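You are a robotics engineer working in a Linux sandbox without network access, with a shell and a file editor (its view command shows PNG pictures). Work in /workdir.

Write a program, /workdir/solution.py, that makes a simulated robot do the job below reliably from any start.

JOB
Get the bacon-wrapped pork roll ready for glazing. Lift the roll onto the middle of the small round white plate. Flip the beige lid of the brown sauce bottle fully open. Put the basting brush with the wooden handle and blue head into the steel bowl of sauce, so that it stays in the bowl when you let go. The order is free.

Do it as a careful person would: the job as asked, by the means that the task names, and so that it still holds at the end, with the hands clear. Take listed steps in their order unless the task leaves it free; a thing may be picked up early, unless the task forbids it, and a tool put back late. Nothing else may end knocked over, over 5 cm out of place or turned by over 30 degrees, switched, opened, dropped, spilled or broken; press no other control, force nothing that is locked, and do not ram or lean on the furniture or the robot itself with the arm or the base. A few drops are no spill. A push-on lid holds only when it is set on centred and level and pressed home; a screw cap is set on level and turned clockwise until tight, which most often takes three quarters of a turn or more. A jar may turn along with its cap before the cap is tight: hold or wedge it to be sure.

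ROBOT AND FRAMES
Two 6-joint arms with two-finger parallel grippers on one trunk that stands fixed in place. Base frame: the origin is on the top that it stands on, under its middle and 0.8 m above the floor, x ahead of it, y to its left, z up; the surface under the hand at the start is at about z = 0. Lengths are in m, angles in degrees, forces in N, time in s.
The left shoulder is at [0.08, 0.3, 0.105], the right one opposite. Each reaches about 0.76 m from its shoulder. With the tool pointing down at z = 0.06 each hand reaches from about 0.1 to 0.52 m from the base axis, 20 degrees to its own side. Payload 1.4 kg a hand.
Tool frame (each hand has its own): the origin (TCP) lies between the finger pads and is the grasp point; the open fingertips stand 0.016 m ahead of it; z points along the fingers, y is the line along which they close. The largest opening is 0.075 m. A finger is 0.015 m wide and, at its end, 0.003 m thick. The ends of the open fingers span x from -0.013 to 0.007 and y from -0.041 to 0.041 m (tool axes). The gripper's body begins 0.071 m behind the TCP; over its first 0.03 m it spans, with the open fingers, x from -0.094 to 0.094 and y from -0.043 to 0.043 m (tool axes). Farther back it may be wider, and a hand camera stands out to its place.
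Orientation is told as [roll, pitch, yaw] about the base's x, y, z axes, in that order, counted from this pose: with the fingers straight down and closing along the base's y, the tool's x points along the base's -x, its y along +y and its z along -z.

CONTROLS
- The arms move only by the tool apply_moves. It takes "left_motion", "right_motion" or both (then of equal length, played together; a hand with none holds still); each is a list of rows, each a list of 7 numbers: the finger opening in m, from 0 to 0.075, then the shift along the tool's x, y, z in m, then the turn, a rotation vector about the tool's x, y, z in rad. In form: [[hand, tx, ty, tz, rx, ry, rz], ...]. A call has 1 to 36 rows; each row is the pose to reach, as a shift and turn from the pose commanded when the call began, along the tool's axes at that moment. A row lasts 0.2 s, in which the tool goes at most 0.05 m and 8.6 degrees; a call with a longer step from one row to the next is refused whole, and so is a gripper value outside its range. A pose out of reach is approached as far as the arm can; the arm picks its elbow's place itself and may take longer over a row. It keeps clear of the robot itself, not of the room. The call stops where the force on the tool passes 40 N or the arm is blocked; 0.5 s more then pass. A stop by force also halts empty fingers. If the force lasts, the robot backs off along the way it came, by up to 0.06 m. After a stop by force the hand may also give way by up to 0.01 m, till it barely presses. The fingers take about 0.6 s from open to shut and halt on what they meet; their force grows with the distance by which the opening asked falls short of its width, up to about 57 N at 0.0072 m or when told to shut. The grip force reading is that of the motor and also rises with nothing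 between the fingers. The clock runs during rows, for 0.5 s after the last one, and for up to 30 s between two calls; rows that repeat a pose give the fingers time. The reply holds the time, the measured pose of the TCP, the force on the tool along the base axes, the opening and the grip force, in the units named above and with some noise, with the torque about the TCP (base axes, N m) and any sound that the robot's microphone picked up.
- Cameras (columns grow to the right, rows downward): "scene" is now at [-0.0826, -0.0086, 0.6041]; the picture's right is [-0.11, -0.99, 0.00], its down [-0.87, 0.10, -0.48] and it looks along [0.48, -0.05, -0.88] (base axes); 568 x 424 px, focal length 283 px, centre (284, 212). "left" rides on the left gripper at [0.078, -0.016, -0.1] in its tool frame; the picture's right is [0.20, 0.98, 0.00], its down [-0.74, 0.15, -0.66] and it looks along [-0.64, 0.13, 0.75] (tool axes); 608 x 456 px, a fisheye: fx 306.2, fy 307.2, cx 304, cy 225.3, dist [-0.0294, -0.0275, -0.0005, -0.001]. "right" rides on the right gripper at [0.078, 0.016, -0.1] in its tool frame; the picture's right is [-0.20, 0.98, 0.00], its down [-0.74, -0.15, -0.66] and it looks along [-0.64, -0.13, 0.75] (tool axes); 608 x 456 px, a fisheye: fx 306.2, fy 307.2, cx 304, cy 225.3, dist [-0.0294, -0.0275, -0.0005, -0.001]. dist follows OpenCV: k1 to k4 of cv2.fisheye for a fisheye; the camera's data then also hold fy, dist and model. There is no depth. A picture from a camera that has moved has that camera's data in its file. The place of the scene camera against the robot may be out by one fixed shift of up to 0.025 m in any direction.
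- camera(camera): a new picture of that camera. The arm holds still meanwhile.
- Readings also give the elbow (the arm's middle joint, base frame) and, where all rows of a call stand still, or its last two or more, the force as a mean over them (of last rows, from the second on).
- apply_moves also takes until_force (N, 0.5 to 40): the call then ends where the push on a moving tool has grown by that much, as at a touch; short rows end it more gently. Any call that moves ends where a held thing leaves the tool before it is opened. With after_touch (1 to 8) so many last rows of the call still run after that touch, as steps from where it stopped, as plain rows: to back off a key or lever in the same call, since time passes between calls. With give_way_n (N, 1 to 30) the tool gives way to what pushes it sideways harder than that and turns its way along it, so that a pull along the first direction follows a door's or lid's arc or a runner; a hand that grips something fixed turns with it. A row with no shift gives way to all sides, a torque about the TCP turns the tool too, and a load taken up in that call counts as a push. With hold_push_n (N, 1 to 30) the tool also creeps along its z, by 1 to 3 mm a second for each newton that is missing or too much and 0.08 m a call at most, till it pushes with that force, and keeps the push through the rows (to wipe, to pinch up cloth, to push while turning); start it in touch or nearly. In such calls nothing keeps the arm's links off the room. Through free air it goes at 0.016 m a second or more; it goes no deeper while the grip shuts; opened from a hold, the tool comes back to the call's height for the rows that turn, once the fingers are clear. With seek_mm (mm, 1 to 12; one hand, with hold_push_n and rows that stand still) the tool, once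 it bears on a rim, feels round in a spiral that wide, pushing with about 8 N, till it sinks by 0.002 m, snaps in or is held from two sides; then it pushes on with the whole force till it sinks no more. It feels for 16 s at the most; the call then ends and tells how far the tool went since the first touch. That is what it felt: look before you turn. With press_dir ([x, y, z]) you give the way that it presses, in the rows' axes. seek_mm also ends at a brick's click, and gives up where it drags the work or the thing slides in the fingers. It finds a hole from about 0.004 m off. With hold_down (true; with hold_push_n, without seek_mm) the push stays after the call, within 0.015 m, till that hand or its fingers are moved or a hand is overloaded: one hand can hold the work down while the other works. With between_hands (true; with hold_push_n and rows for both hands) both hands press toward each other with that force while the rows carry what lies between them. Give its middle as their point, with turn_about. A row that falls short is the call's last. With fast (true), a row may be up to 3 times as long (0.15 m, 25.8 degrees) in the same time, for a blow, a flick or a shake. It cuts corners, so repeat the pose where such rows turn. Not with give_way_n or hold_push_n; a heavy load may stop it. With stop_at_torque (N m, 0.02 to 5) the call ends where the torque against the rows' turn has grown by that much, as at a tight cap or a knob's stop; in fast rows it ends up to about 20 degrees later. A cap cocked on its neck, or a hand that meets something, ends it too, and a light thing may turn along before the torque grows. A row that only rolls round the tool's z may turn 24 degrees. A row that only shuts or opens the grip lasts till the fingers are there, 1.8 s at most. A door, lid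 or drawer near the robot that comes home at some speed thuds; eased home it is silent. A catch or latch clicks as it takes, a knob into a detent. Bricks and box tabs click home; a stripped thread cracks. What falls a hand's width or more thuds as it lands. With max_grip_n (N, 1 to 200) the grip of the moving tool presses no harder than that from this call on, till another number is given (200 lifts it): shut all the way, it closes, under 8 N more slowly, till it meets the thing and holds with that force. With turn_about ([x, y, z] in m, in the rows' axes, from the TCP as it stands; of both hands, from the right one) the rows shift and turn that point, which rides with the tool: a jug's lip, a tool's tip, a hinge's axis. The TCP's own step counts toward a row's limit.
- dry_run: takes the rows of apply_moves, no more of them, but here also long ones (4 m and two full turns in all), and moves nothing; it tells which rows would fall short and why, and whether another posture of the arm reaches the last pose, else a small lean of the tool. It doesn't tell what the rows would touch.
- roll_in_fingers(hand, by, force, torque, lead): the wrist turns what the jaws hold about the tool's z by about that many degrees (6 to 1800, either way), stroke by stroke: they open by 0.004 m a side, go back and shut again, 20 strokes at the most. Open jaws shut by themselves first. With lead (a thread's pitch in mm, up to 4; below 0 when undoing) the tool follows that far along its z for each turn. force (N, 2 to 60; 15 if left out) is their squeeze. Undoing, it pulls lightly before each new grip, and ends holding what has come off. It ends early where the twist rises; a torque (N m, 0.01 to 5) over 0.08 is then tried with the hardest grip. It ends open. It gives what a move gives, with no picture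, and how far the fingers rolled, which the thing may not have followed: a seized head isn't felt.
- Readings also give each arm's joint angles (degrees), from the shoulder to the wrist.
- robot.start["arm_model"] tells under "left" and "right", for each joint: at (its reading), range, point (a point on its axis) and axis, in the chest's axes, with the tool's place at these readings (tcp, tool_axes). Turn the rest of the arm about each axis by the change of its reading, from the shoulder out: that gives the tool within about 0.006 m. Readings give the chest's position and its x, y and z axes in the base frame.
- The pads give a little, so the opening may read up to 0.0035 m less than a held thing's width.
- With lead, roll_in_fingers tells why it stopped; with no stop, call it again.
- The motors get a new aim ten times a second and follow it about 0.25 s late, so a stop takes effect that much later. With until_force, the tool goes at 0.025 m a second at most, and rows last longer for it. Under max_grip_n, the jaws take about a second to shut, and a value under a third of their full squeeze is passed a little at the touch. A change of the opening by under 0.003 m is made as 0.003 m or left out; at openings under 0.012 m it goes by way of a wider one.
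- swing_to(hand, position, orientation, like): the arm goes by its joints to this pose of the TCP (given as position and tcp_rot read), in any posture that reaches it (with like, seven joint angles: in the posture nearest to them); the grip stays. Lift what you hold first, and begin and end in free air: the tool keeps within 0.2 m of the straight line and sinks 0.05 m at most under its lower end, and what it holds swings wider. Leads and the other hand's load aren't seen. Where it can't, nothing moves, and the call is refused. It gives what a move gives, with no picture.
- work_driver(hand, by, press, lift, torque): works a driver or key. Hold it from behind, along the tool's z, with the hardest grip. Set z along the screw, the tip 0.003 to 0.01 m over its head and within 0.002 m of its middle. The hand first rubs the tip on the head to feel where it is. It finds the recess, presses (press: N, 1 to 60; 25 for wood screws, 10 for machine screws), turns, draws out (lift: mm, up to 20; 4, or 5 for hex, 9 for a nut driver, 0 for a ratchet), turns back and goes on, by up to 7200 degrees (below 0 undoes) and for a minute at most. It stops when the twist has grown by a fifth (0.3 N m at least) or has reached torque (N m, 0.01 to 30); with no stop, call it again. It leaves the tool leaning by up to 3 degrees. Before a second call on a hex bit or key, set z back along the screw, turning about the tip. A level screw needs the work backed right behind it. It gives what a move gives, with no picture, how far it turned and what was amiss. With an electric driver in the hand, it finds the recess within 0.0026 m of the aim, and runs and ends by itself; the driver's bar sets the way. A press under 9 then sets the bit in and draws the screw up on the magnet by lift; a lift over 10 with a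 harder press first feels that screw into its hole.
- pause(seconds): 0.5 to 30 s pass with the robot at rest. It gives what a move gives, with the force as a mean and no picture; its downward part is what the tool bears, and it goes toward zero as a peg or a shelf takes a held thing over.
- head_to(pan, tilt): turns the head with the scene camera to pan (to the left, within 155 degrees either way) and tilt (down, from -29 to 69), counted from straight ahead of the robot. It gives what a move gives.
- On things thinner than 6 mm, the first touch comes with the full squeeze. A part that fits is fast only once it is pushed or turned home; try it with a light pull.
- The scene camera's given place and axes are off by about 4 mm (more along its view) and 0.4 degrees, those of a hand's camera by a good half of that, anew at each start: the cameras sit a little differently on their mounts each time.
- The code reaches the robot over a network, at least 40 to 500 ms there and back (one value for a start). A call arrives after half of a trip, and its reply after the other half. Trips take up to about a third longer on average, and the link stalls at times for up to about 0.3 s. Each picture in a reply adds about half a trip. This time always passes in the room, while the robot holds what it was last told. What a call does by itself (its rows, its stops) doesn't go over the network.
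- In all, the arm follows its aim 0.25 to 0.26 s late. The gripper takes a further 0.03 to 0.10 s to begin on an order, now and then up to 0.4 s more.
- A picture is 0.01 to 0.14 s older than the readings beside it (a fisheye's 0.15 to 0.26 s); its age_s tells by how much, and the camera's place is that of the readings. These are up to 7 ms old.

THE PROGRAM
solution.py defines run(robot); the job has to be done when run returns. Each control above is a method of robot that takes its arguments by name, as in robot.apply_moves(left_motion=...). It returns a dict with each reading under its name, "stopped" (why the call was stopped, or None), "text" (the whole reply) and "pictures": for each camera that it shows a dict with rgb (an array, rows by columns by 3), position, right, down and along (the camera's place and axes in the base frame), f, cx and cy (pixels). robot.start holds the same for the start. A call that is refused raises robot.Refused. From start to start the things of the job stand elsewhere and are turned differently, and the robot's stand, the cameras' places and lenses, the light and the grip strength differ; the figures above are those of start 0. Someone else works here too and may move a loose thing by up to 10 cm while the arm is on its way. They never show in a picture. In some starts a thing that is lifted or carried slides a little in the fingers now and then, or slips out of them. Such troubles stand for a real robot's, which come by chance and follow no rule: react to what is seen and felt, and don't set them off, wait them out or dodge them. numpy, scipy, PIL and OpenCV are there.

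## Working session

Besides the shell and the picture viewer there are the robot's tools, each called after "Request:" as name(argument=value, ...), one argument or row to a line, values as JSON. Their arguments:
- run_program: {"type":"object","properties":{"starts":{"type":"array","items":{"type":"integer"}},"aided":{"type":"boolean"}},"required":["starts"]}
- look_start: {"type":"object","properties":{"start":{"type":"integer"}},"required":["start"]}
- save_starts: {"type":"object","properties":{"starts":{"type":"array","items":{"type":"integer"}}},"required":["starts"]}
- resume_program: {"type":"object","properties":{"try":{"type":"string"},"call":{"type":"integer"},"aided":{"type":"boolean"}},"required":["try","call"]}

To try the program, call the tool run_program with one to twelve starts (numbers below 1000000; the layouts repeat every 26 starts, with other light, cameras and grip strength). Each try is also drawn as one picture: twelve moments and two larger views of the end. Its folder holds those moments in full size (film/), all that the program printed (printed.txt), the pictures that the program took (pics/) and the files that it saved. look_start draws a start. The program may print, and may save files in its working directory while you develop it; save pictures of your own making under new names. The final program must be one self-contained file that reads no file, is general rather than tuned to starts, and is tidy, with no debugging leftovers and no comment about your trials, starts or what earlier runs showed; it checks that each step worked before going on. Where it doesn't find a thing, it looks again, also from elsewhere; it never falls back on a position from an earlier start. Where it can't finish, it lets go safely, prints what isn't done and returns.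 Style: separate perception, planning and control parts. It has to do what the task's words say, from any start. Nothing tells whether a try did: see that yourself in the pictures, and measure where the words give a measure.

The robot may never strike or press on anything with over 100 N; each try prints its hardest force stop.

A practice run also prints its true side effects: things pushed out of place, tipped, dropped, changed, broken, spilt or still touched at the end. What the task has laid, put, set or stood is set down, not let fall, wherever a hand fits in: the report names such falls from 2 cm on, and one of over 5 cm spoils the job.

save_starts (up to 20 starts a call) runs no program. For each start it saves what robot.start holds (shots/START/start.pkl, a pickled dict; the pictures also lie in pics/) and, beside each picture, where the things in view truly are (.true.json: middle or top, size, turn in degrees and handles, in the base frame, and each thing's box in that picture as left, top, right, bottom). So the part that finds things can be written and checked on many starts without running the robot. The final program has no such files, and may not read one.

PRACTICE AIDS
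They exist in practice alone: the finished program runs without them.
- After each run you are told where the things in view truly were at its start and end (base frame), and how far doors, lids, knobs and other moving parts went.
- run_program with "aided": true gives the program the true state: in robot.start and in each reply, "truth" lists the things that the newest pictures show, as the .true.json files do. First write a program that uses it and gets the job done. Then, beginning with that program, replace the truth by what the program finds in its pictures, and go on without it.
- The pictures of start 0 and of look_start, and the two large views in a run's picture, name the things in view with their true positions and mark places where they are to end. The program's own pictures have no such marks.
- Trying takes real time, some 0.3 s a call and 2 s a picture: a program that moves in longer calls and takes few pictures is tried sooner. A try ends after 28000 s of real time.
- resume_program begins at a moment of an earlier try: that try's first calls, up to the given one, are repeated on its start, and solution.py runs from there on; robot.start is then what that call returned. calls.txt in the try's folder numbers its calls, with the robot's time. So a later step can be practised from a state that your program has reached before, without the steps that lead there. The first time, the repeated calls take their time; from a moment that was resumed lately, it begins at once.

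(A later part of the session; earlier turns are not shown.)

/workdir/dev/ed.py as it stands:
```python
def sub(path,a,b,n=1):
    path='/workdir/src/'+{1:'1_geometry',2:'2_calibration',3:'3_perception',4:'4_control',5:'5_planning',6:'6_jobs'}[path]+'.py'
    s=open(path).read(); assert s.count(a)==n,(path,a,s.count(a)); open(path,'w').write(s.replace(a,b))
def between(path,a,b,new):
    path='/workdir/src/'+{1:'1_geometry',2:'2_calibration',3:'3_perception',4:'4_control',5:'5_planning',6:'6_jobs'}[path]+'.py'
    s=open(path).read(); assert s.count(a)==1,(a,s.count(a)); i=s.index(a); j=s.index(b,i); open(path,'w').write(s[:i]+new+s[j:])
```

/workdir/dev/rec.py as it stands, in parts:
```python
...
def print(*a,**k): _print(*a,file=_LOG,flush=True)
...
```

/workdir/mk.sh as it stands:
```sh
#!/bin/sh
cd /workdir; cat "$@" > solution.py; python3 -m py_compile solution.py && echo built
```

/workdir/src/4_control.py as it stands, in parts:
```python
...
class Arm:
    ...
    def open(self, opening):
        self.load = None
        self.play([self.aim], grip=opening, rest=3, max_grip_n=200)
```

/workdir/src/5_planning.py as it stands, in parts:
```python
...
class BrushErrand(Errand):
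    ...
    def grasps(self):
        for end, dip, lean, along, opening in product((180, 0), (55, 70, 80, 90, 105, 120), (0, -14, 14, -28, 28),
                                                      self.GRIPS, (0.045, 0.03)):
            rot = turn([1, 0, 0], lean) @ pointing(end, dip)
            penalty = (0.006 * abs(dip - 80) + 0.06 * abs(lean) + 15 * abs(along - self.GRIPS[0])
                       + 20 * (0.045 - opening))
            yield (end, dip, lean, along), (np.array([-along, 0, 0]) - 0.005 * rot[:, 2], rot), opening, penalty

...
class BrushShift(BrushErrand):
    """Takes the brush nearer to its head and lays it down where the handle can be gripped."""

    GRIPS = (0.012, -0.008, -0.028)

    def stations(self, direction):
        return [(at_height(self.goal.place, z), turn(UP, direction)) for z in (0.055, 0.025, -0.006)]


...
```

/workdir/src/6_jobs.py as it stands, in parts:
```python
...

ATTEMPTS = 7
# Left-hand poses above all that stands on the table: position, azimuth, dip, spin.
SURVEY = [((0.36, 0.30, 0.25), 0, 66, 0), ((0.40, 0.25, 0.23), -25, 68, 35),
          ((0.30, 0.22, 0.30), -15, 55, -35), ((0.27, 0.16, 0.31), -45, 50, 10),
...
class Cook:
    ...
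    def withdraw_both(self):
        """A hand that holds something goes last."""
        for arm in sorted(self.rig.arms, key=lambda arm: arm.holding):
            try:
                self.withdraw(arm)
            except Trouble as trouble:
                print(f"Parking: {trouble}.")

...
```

```bash
cd /workdir && grep -v "detect" runs/027_start39/log.txt | cut -c1-210 | sed -n '/observe brush/,/verify/p' | head -90
```

```text
   observe brush True [  0.1481  -0.2168   0.0009 334.377    0.794 ]
TROUBLE no hand can take the brush to the bowl
#62 r t302 cpu9.1 go<inspect n7 aim [ 0.148 -0.217  0.101] err [ 1.2  1.7 -0.6] F [-0.5, 0.9, 0.5] w 0.0748 
   observe brush True [  0.1452  -0.2195   0.0084 335.3556  -1.5878]
   plan_grasp right (0, 90, 0, -0.028) 0.045
#75 r t313 cpu3.8 go<approach n7 aim [ 0.173 -0.232  0.088] err [-1.1 -1.  -0.3] F [-1.4, 0.8, -0.8] w 0.0447 
   observe brush True [  0.1462  -0.2197   0.006  334.8309  -0.6291]
#77 r t316 cpu0.7 pick_up<carry n2 aim [ 0.172 -0.232  0.071] err [-0.3 -0.1  0.3] F [1.7, -0.1, 1.3] w 0.0447 
#78 r t319 cpu0.0 feel<pick_up n10 aim [ 0.172 -0.232  0.025] err [0.2 0.5 0.8] F [0.1, -0.3, 0.8] w 0.0447 
#79 r t321 cpu0.0 feel<pick_up n5 aim [ 0.171 -0.231  0.015] err [0. 0. 0.] F [0.2, -1.6, 2.4] w 0.0447 stopped in row 4 (right hand): the force on the tool changed by as much as was asked; the commanded pose n
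#80 r t322 cpu0.0 pick_up<carry n1 aim [ 0.171 -0.231  0.016] err [-0.3 -0.  -1. ] F [-0.5, -1.0, -1.2] w 0.0447 
#81 r t325 cpu0.0 shut<pick_up n1 aim [ 0.171 -0.231  0.016] err [-0.   0.7 -0.6] F [0.2, 0.4, 0.2] w 0.0241 
#82 r t327 cpu0.0 open<pick_up n1 aim [ 0.171 -0.231  0.016] err [-0.   0.7 -0.6] F [0.3, -0.1, 0.1] w 0.0451 
TROUBLE the fingers did not close on the brush
#83 r t329 cpu0.0 back_out<withdraw n5 aim [ 0.172 -0.232  0.076] err [ 0.3  0.2 -0.8] F [-0.4, -1.2, -1.7] w 0.0451 
#84 r t332 cpu0.1 go<withdraw n7 aim [ 0.27 -0.32  0.26] err [-1.3 -0.3  1.3] F [1.1, 0.0, 2.4] w 0.0451 
#86 r t337 cpu0.6 go<inspect n12 aim [ 0.193 -0.208  0.141] err [-0.1 -2.  -0. ] F [-0.9, -0.2, 1.2] w 0.0451 
   observe brush True [  0.1456  -0.219    0.0093 334.951   -1.4059]
TROUBLE no hand can take the brush to the bowl
#88 r t349 cpu10.0 go<inspect n3 aim [ 0.18  -0.203  0.144] err [-1.   0.1 -0.3] F [1.1, -0.4, 1.0] w 0.0451 
   observe brush True [  0.1471  -0.2168   0.0029 334.8922   0.7785]
   plan_grasp right (0, 90, 0, -0.008) 0.045
#93 r t357 cpu2.8 go<approach n13 aim [ 0.153 -0.22   0.083] err [ 0.8 -0.7  0.2] F [0.5, 0.4, 2.2] w 0.0451 
   observe brush True [  0.1457  -0.2181   0.0095 335.0163  -1.3551]
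#95 r t360 cpu0.8 pick_up<carry n1 aim [ 0.154 -0.222  0.074] err [-0.3 -0.1  0.5] F [-0.1, 0.9, 1.2] w 0.0451 
#96 r t363 cpu0.0 feel<pick_up n10 aim [ 0.153 -0.222  0.028] err [0.3 0.1 0.1] F [0.7, 0.4, 1.6] w 0.0451 
#97 r t365 cpu0.0 feel<pick_up n5 aim [ 0.153 -0.222  0.015] err [0. 0. 0.] F [0.1, 0.7, 1.1] w 0.0449 stopped in row 5 (right hand): the force on the tool changed by as much as was asked; the commanded pose no
#98 r t366 cpu0.0 pick_up<carry n1 aim [ 0.153 -0.222  0.017] err [-0.   0.4 -1. ] F [0.5, -1.5, -0.9] w 0.0451 
#99 r t369 cpu0.0 shut<pick_up n1 aim [ 0.153 -0.222  0.017] err [ 0.6  0.7 -0.6] F [-0.3, -0.6, 0.3] w 0.0206 
#100 r t371 cpu0.0 pick_up<carry n3 aim [ 0.153 -0.222  0.059] err [ 0.9  0.1 -1.6] F [-1.5, 0.4, -4.2] w 0.0208 
   load v34 [ 4.3 -0.3 15.6] change [-4.4 -0.3  8.8] 11.7 [  0.1496  -0.2198   0.0423 -25.6545  10.2743] T [0.141, -0.223, 0.043] -27.0 166 
   plan_drop 300
#103 r t376 cpu0.6 go<set_down n10 aim [ 0.193 -0.157  0.069] err [-0.  -1.7 -1. ] F [-2.3, -0.4, -1.4] w 0.0208 
   load v36 [ 2.6 -0.2 16.7] change [-1.7  0.2  1.2] 0.6 [  0.1893  -0.1542   0.0525 -59.4666  -0.5634] T [0.182, -0.157, 0.055] -61.0 177 
#105 r t378 cpu0.1 set_down<carry n5 aim [ 0.191 -0.122  0.041] err [-0.   0.8  1.1] F [-0.5, -1.7, 0.4] w 0.0208 
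   load v37 [ 4.1 -0.2 15.6] change [ 1.5 -0.  -1.1] 0.3 [  0.187   -0.1154   0.0276 -60.3368  -0.2289] T [0.182, -0.12, 0.029] -62.0 177 
#107 r t380 cpu0.1 settle<set_down n1 aim [ 0.191 -0.124  0.038] err [-0.5  1.8  1.2] F [-0.5, 1.3, 0.3] w 0.0208 
#108 r t383 cpu0.0 feel<set_down n7 aim [ 0.19  -0.121  0.017] err [0. 0. 0.] F [0.6, -1.6, 0.0] w 0.0208 stopped in row 7 (right hand): the force on the tool changed by as much as was asked; the commanded pose
#109 r t384 cpu0.0 open<set_down n1 aim [ 0.19  -0.121  0.017] err [ 0.9 -0.5  0.4] F [0.4, 0.7, 0.6] w 0.0466 
#110 r t387 cpu0.0 back_out<set_down n5 aim [ 0.197 -0.132  0.076] err [ 1.5  0.4 -0.4] F [-0.5, 0.2, -1.4] w 0.0466 
#111 r t390 cpu0.1 go<withdraw n10 aim [ 0.27 -0.32  0.26] err [-0.2 -0.4 -0.8] F [-0.2, 0.6, -1.3] w 0.0466 
#112 r t394 cpu0.6 go<inspect n13 aim [ 0.193 -0.186  0.073] err [ 0.8 -1.9  0.7] F [-0.5, -0.3, 2.2] w 0.0466 
   observe brush True [  0.1851  -0.103    0.0025 300.9815  -0.7028]
   plan_grasp right (180, 80, 14, 0.033) 0.045
#117 r t403 cpu4.6 go<approach n7 aim [ 0.159 -0.097  0.079] err [-0.5 -0.4 -0.1] F [-0.5, -1.9, -1.8] w 0.0466 
   observe brush True [  0.1844  -0.1104   0.0058 299.4692   0.2718]
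#119 r t405 cpu0.7 pick_up<carry n1 aim [ 0.16  -0.099  0.068] err [ 0.6 -0.4  0.1] F [-0.1, -1.5, 0.4] w 0.0466 
#120 r t408 cpu0.0 feel<pick_up n10 aim [ 0.166 -0.087  0.024] err [ 0.6 -0.4  0. ] F [-0.8, -0.1, 1.6] w 0.0466 
#121 r t410 cpu0.0 feel<pick_up n5 aim [ 0.166 -0.087  0.022] err [0. 0. 0.] F [0.8, 2.1, 2.6] w 0.0466 stopped in row 3 (right hand): the force on the tool changed by as much as was asked; the commanded pose n
#122 r t411 cpu0.0 pick_up<carry n1 aim [ 0.166 -0.087  0.023] err [ 0.5  0.3 -1.1] F [-1.2, -1.1, -1.6] w 0.0466 
#123 r t415 cpu0.0 shut<pick_up n1 aim [ 0.166 -0.087  0.023] err [0.6 0.3 0.8] F [-1.4, -0.6, 1.5] w 0.0 
#124 r t417 cpu0.0 open<pick_up n1 aim [ 0.166 -0.087  0.023] err [ 0.1  0.3 -0.3] F [0.3, -0.8, 0.0] w 0.0449 
TROUBLE the fingers did not close on the brush
#125 r t419 cpu0.0 back_out<withdraw n5 aim [ 0.158 -0.103  0.08 ] err [ 0.6  0.9 -1.4] F [1.0, 0.7, -1.7] w 0.0449 
#126 r t423 cpu0.1 go<withdraw n16 aim [ 0.27 -0.32  0.26] err [ 2.  -2.3 -0.4] F [-0.3, 0.3, -3.8] w 0.0449 
#128 r t428 cpu0.8 go<inspect n9 aim [ 0.137 -0.125  0.092] err [-2.2  0.3  0.7] F [0.2, -1.4, 1.4] w 0.0449 
   observe brush True [  0.1835  -0.1117   0.0108 300.383   -2.2572]
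   plan_grasp right (180, 80, 0, 0.057) 0.045
#132 r t438 cpu5.0 go<approach n15 aim [ 0.163 -0.077  0.091] err [1.2 1.7 0.6] F [-1.8, -1.7, -2.3] w 0.0449 
   observe brush True [  0.1889  -0.1096   0.0068 296.9398  -0.0141]
#134 r t441 cpu0.7 pick_up<carry n2 aim [ 0.168 -0.069  0.071] err [-0.3 -0.1  0.8] F [-0.3, -1.0, 1.2] w 0.0449 
#135 r t444 cpu0.0 feel<pick_up n10 aim [ 0.165 -0.062  0.026] err [0.2 0.3 1. ] F [0.1, 0.1, 0.7] w 0.0449 
#136 r t446 cpu0.0 feel<pick_up n5 aim [ 0.164 -0.059  0.015] err [0. 0. 0.] F [1.1, 0.1, 1.8] w 0.0449 stopped in row 5 (right hand): the force on the tool changed by as much as was asked; the commanded pose n
#137 r t447 cpu0.0 pick_up<carry n1 aim [ 0.164 -0.06   0.017] err [ 0.3  0.1 -1.1] F [1.0, 0.0, -1.0] w 0.0449 
#138 r t450 cpu0.0 shut<pick_up n1 aim [ 0.164 -0.06   0.017] err [-0.  -0.5 -0.5] F [0.0, -0.5, -0.2] w 0.0164 
#139 r t452 cpu0.0 pick_up<carry n3 aim [ 0.163 -0.06   0.057] err [-0.2  1.2 -1.9] F [0.2, -0.7, -1.8] w 0.0164 
   load v43 [58.9  0.7 -0.3] change [2.6 0.7 0.3] 3.5 [  0.1891  -0.1105   0.0452 -63.8853   3.6157] T [0.186, -0.117, 0.044] -65.0 179 
   plan_drop 250
#142 r t462 cpu0.6 go<set_down n34 aim [ 0.468 -0.265  0.106] err [-0.6 -1.4  3.4] F [-4.8, 0.5, -1.7] w 0.0164 
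   load v45 [57.4  0.7  0.7] change [-1.5 -0.   1.1] 0.5 [   0.4497   -0.3171    0.0884 -109.9596   -7.3221] T [0.438, -0.33, 0.091] -111.0 169 
   observe bowl True [ 0.4499 -0.2717  0.0487]
#144 r t466 cpu0.2 set_down<carry n15 aim [ 0.484 -0.178  0.099] err [-1.4 -0.2  0.6] F [2.1, 0.8, 1.6] w 0.0164 
   load v46 [56.4  0.5  1.7] change [-1.  -0.2  0.9] 0.2 [   0.4686   -0.2164    0.0606 -110.6218  -28.498 ] T [0.46, -0.231, 0.063] -111.0 148 
#146 r t468 cpu0.1 settle<set_down n1 aim [ 0.484 -0.179  0.099] err [-1.5  0.1  1.2] F [0.3, 0.7, -0.5] w 0.0164 
#147 r t470 cpu0.0 feel<set_down n3 aim [ 0.483 -0.18   0.1  ] err [0. 0. 0.] F [1.2, 0.7, 0.3] w 0.0164 stopped in row 2 (right hand): the force on the tool changed by as much as was asked; the commanded pose 
#148 r t472 cpu0.0 open<set_down n1 aim [ 0.483 -0.18   0.1  ] err [ 0.  -0.5 -0.6] F [2.2, 0.0, -0.2] w 0.0422 
#149 r t474 cpu0.0 back_out<set_down n5 aim [ 0.469 -0.218  0.144] err [ 0.4 -1.1 -1.9] F [4.8, 0.2, 2.5] w 0.0422 
   observe brush True [   0.4685   -0.222     0.0575 -110.231   -19.5298]
#151 r t478 cpu1.2 go<inspect n9 aim [ 0.4   -0.275  0.135] err [ 1.8 -0.7  0.6] F [-0.2, 0.4, 0.7] w 0.0422 
   observe bowl True [ 0.4502 -0.2717  0.0497]
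   observe brush True [   0.4709   -0.2167    0.0553 -109.457   -24.095 ]
   verify True 0.0588
```

View /workdir/runs/027_start39/film.png

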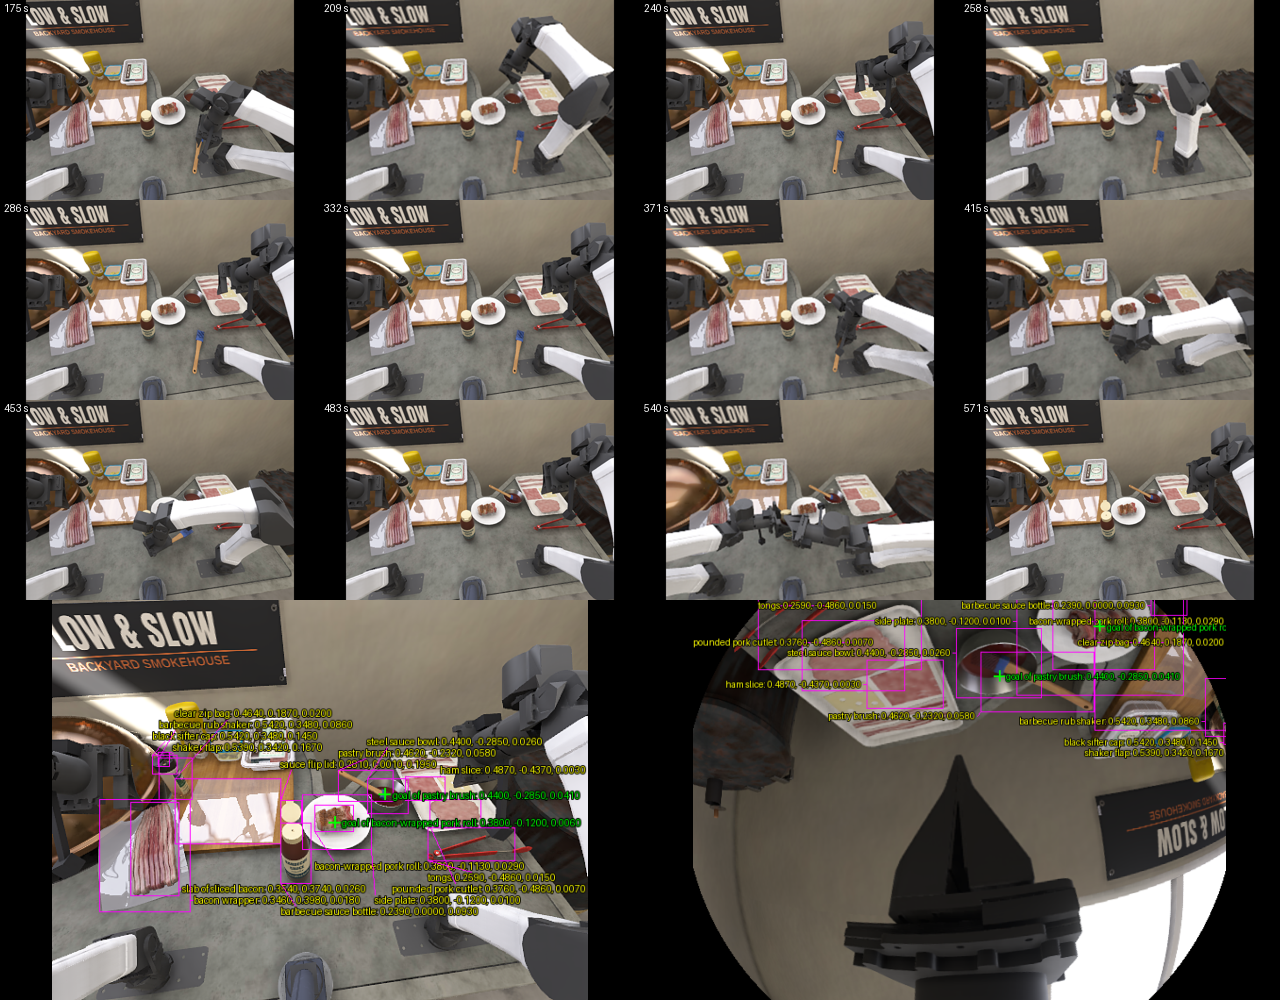

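```bash
cd /workdir && python3 - <<'E'
exec(open('dev/ed.py').read())
sub(5,'''    GRIPS = (0.012, -0.008, -0.028)
''','''    WIDTHS = (0.007, 0.028)
    GRIPS = (0.012, -0.008, -0.028)
''')
sub(5,'0.06 * abs(lean) + 15','0.1 * abs(lean) + 15')
sub(6,'''            except Trouble as trouble:
                print(f"{title}: {trouble}.")''','''            except FAILURES as trouble:
                print(f"{title}: {trouble}.")''')
sub(6,'''            except Trouble as trouble:
                print(f"Parking''','''            except FAILURES as trouble:
                print(f"Parking''')
sub(6,'''ATTEMPTS = 7
''','''ATTEMPTS = 7
FAILURES = (Trouble, ValueError, IndexError, cv2.error)  # a poor picture can make a fit break down
''')
E
cat dev/sum.py; ./mk.sh src/[1-6]_*.py dev/log.py
```

```text
import sys,glob,re
for d in sorted(glob.glob(f'/workdir/runs/{sys.argv[1]}_start*'),key=lambda d:int(d.split('start')[1])):
    L=open(d+'/log.txt').read().split('\n')
    sup={}
    for l in L:
        m=re.match(r'\s+detect (\w+) v(\d+) (\w+) (\[.*?\]|None) ([\d.]+)',l)
        if m: sup.setdefault(m[1],[]).append((float(m[5]),m[2]+m[3][0]))
    g=lambda k:[l.split(k)[1].strip() for l in L if l.startswith('   '+k)]
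    snaps=sum('press<snap' in l for l in L)
    ch=[re.search(r'change \[(.*?)\] ([\d.]+)',l) for l in L if l.startswith('   load')]
    mx=max(max(abs(float(x)) for x in c[1].split()) for c in ch) if ch else 0; ma=max(float(c[2]) for c in ch) if ch else 0
    print(d.split('start')[1],' '.join(f'{k[:3]}{min(v)[0]}@{min(v)[1]}' for k,v in sup.items()),'cal',[x.split()[:2] for x in g('solve')],'tab',[x.split()[1] for x in g('find_tab')],'lid',[x.split()[1] for x in g('find_lid')],'snap',snaps-1,'hold',g('hold_bottle'),'slide',mx,ma,'ver',[x.split()[1] for x in g('verify')])
    for l in L:
        if l.startswith('TROUBLE'): print('     ',l[:150])
built
```

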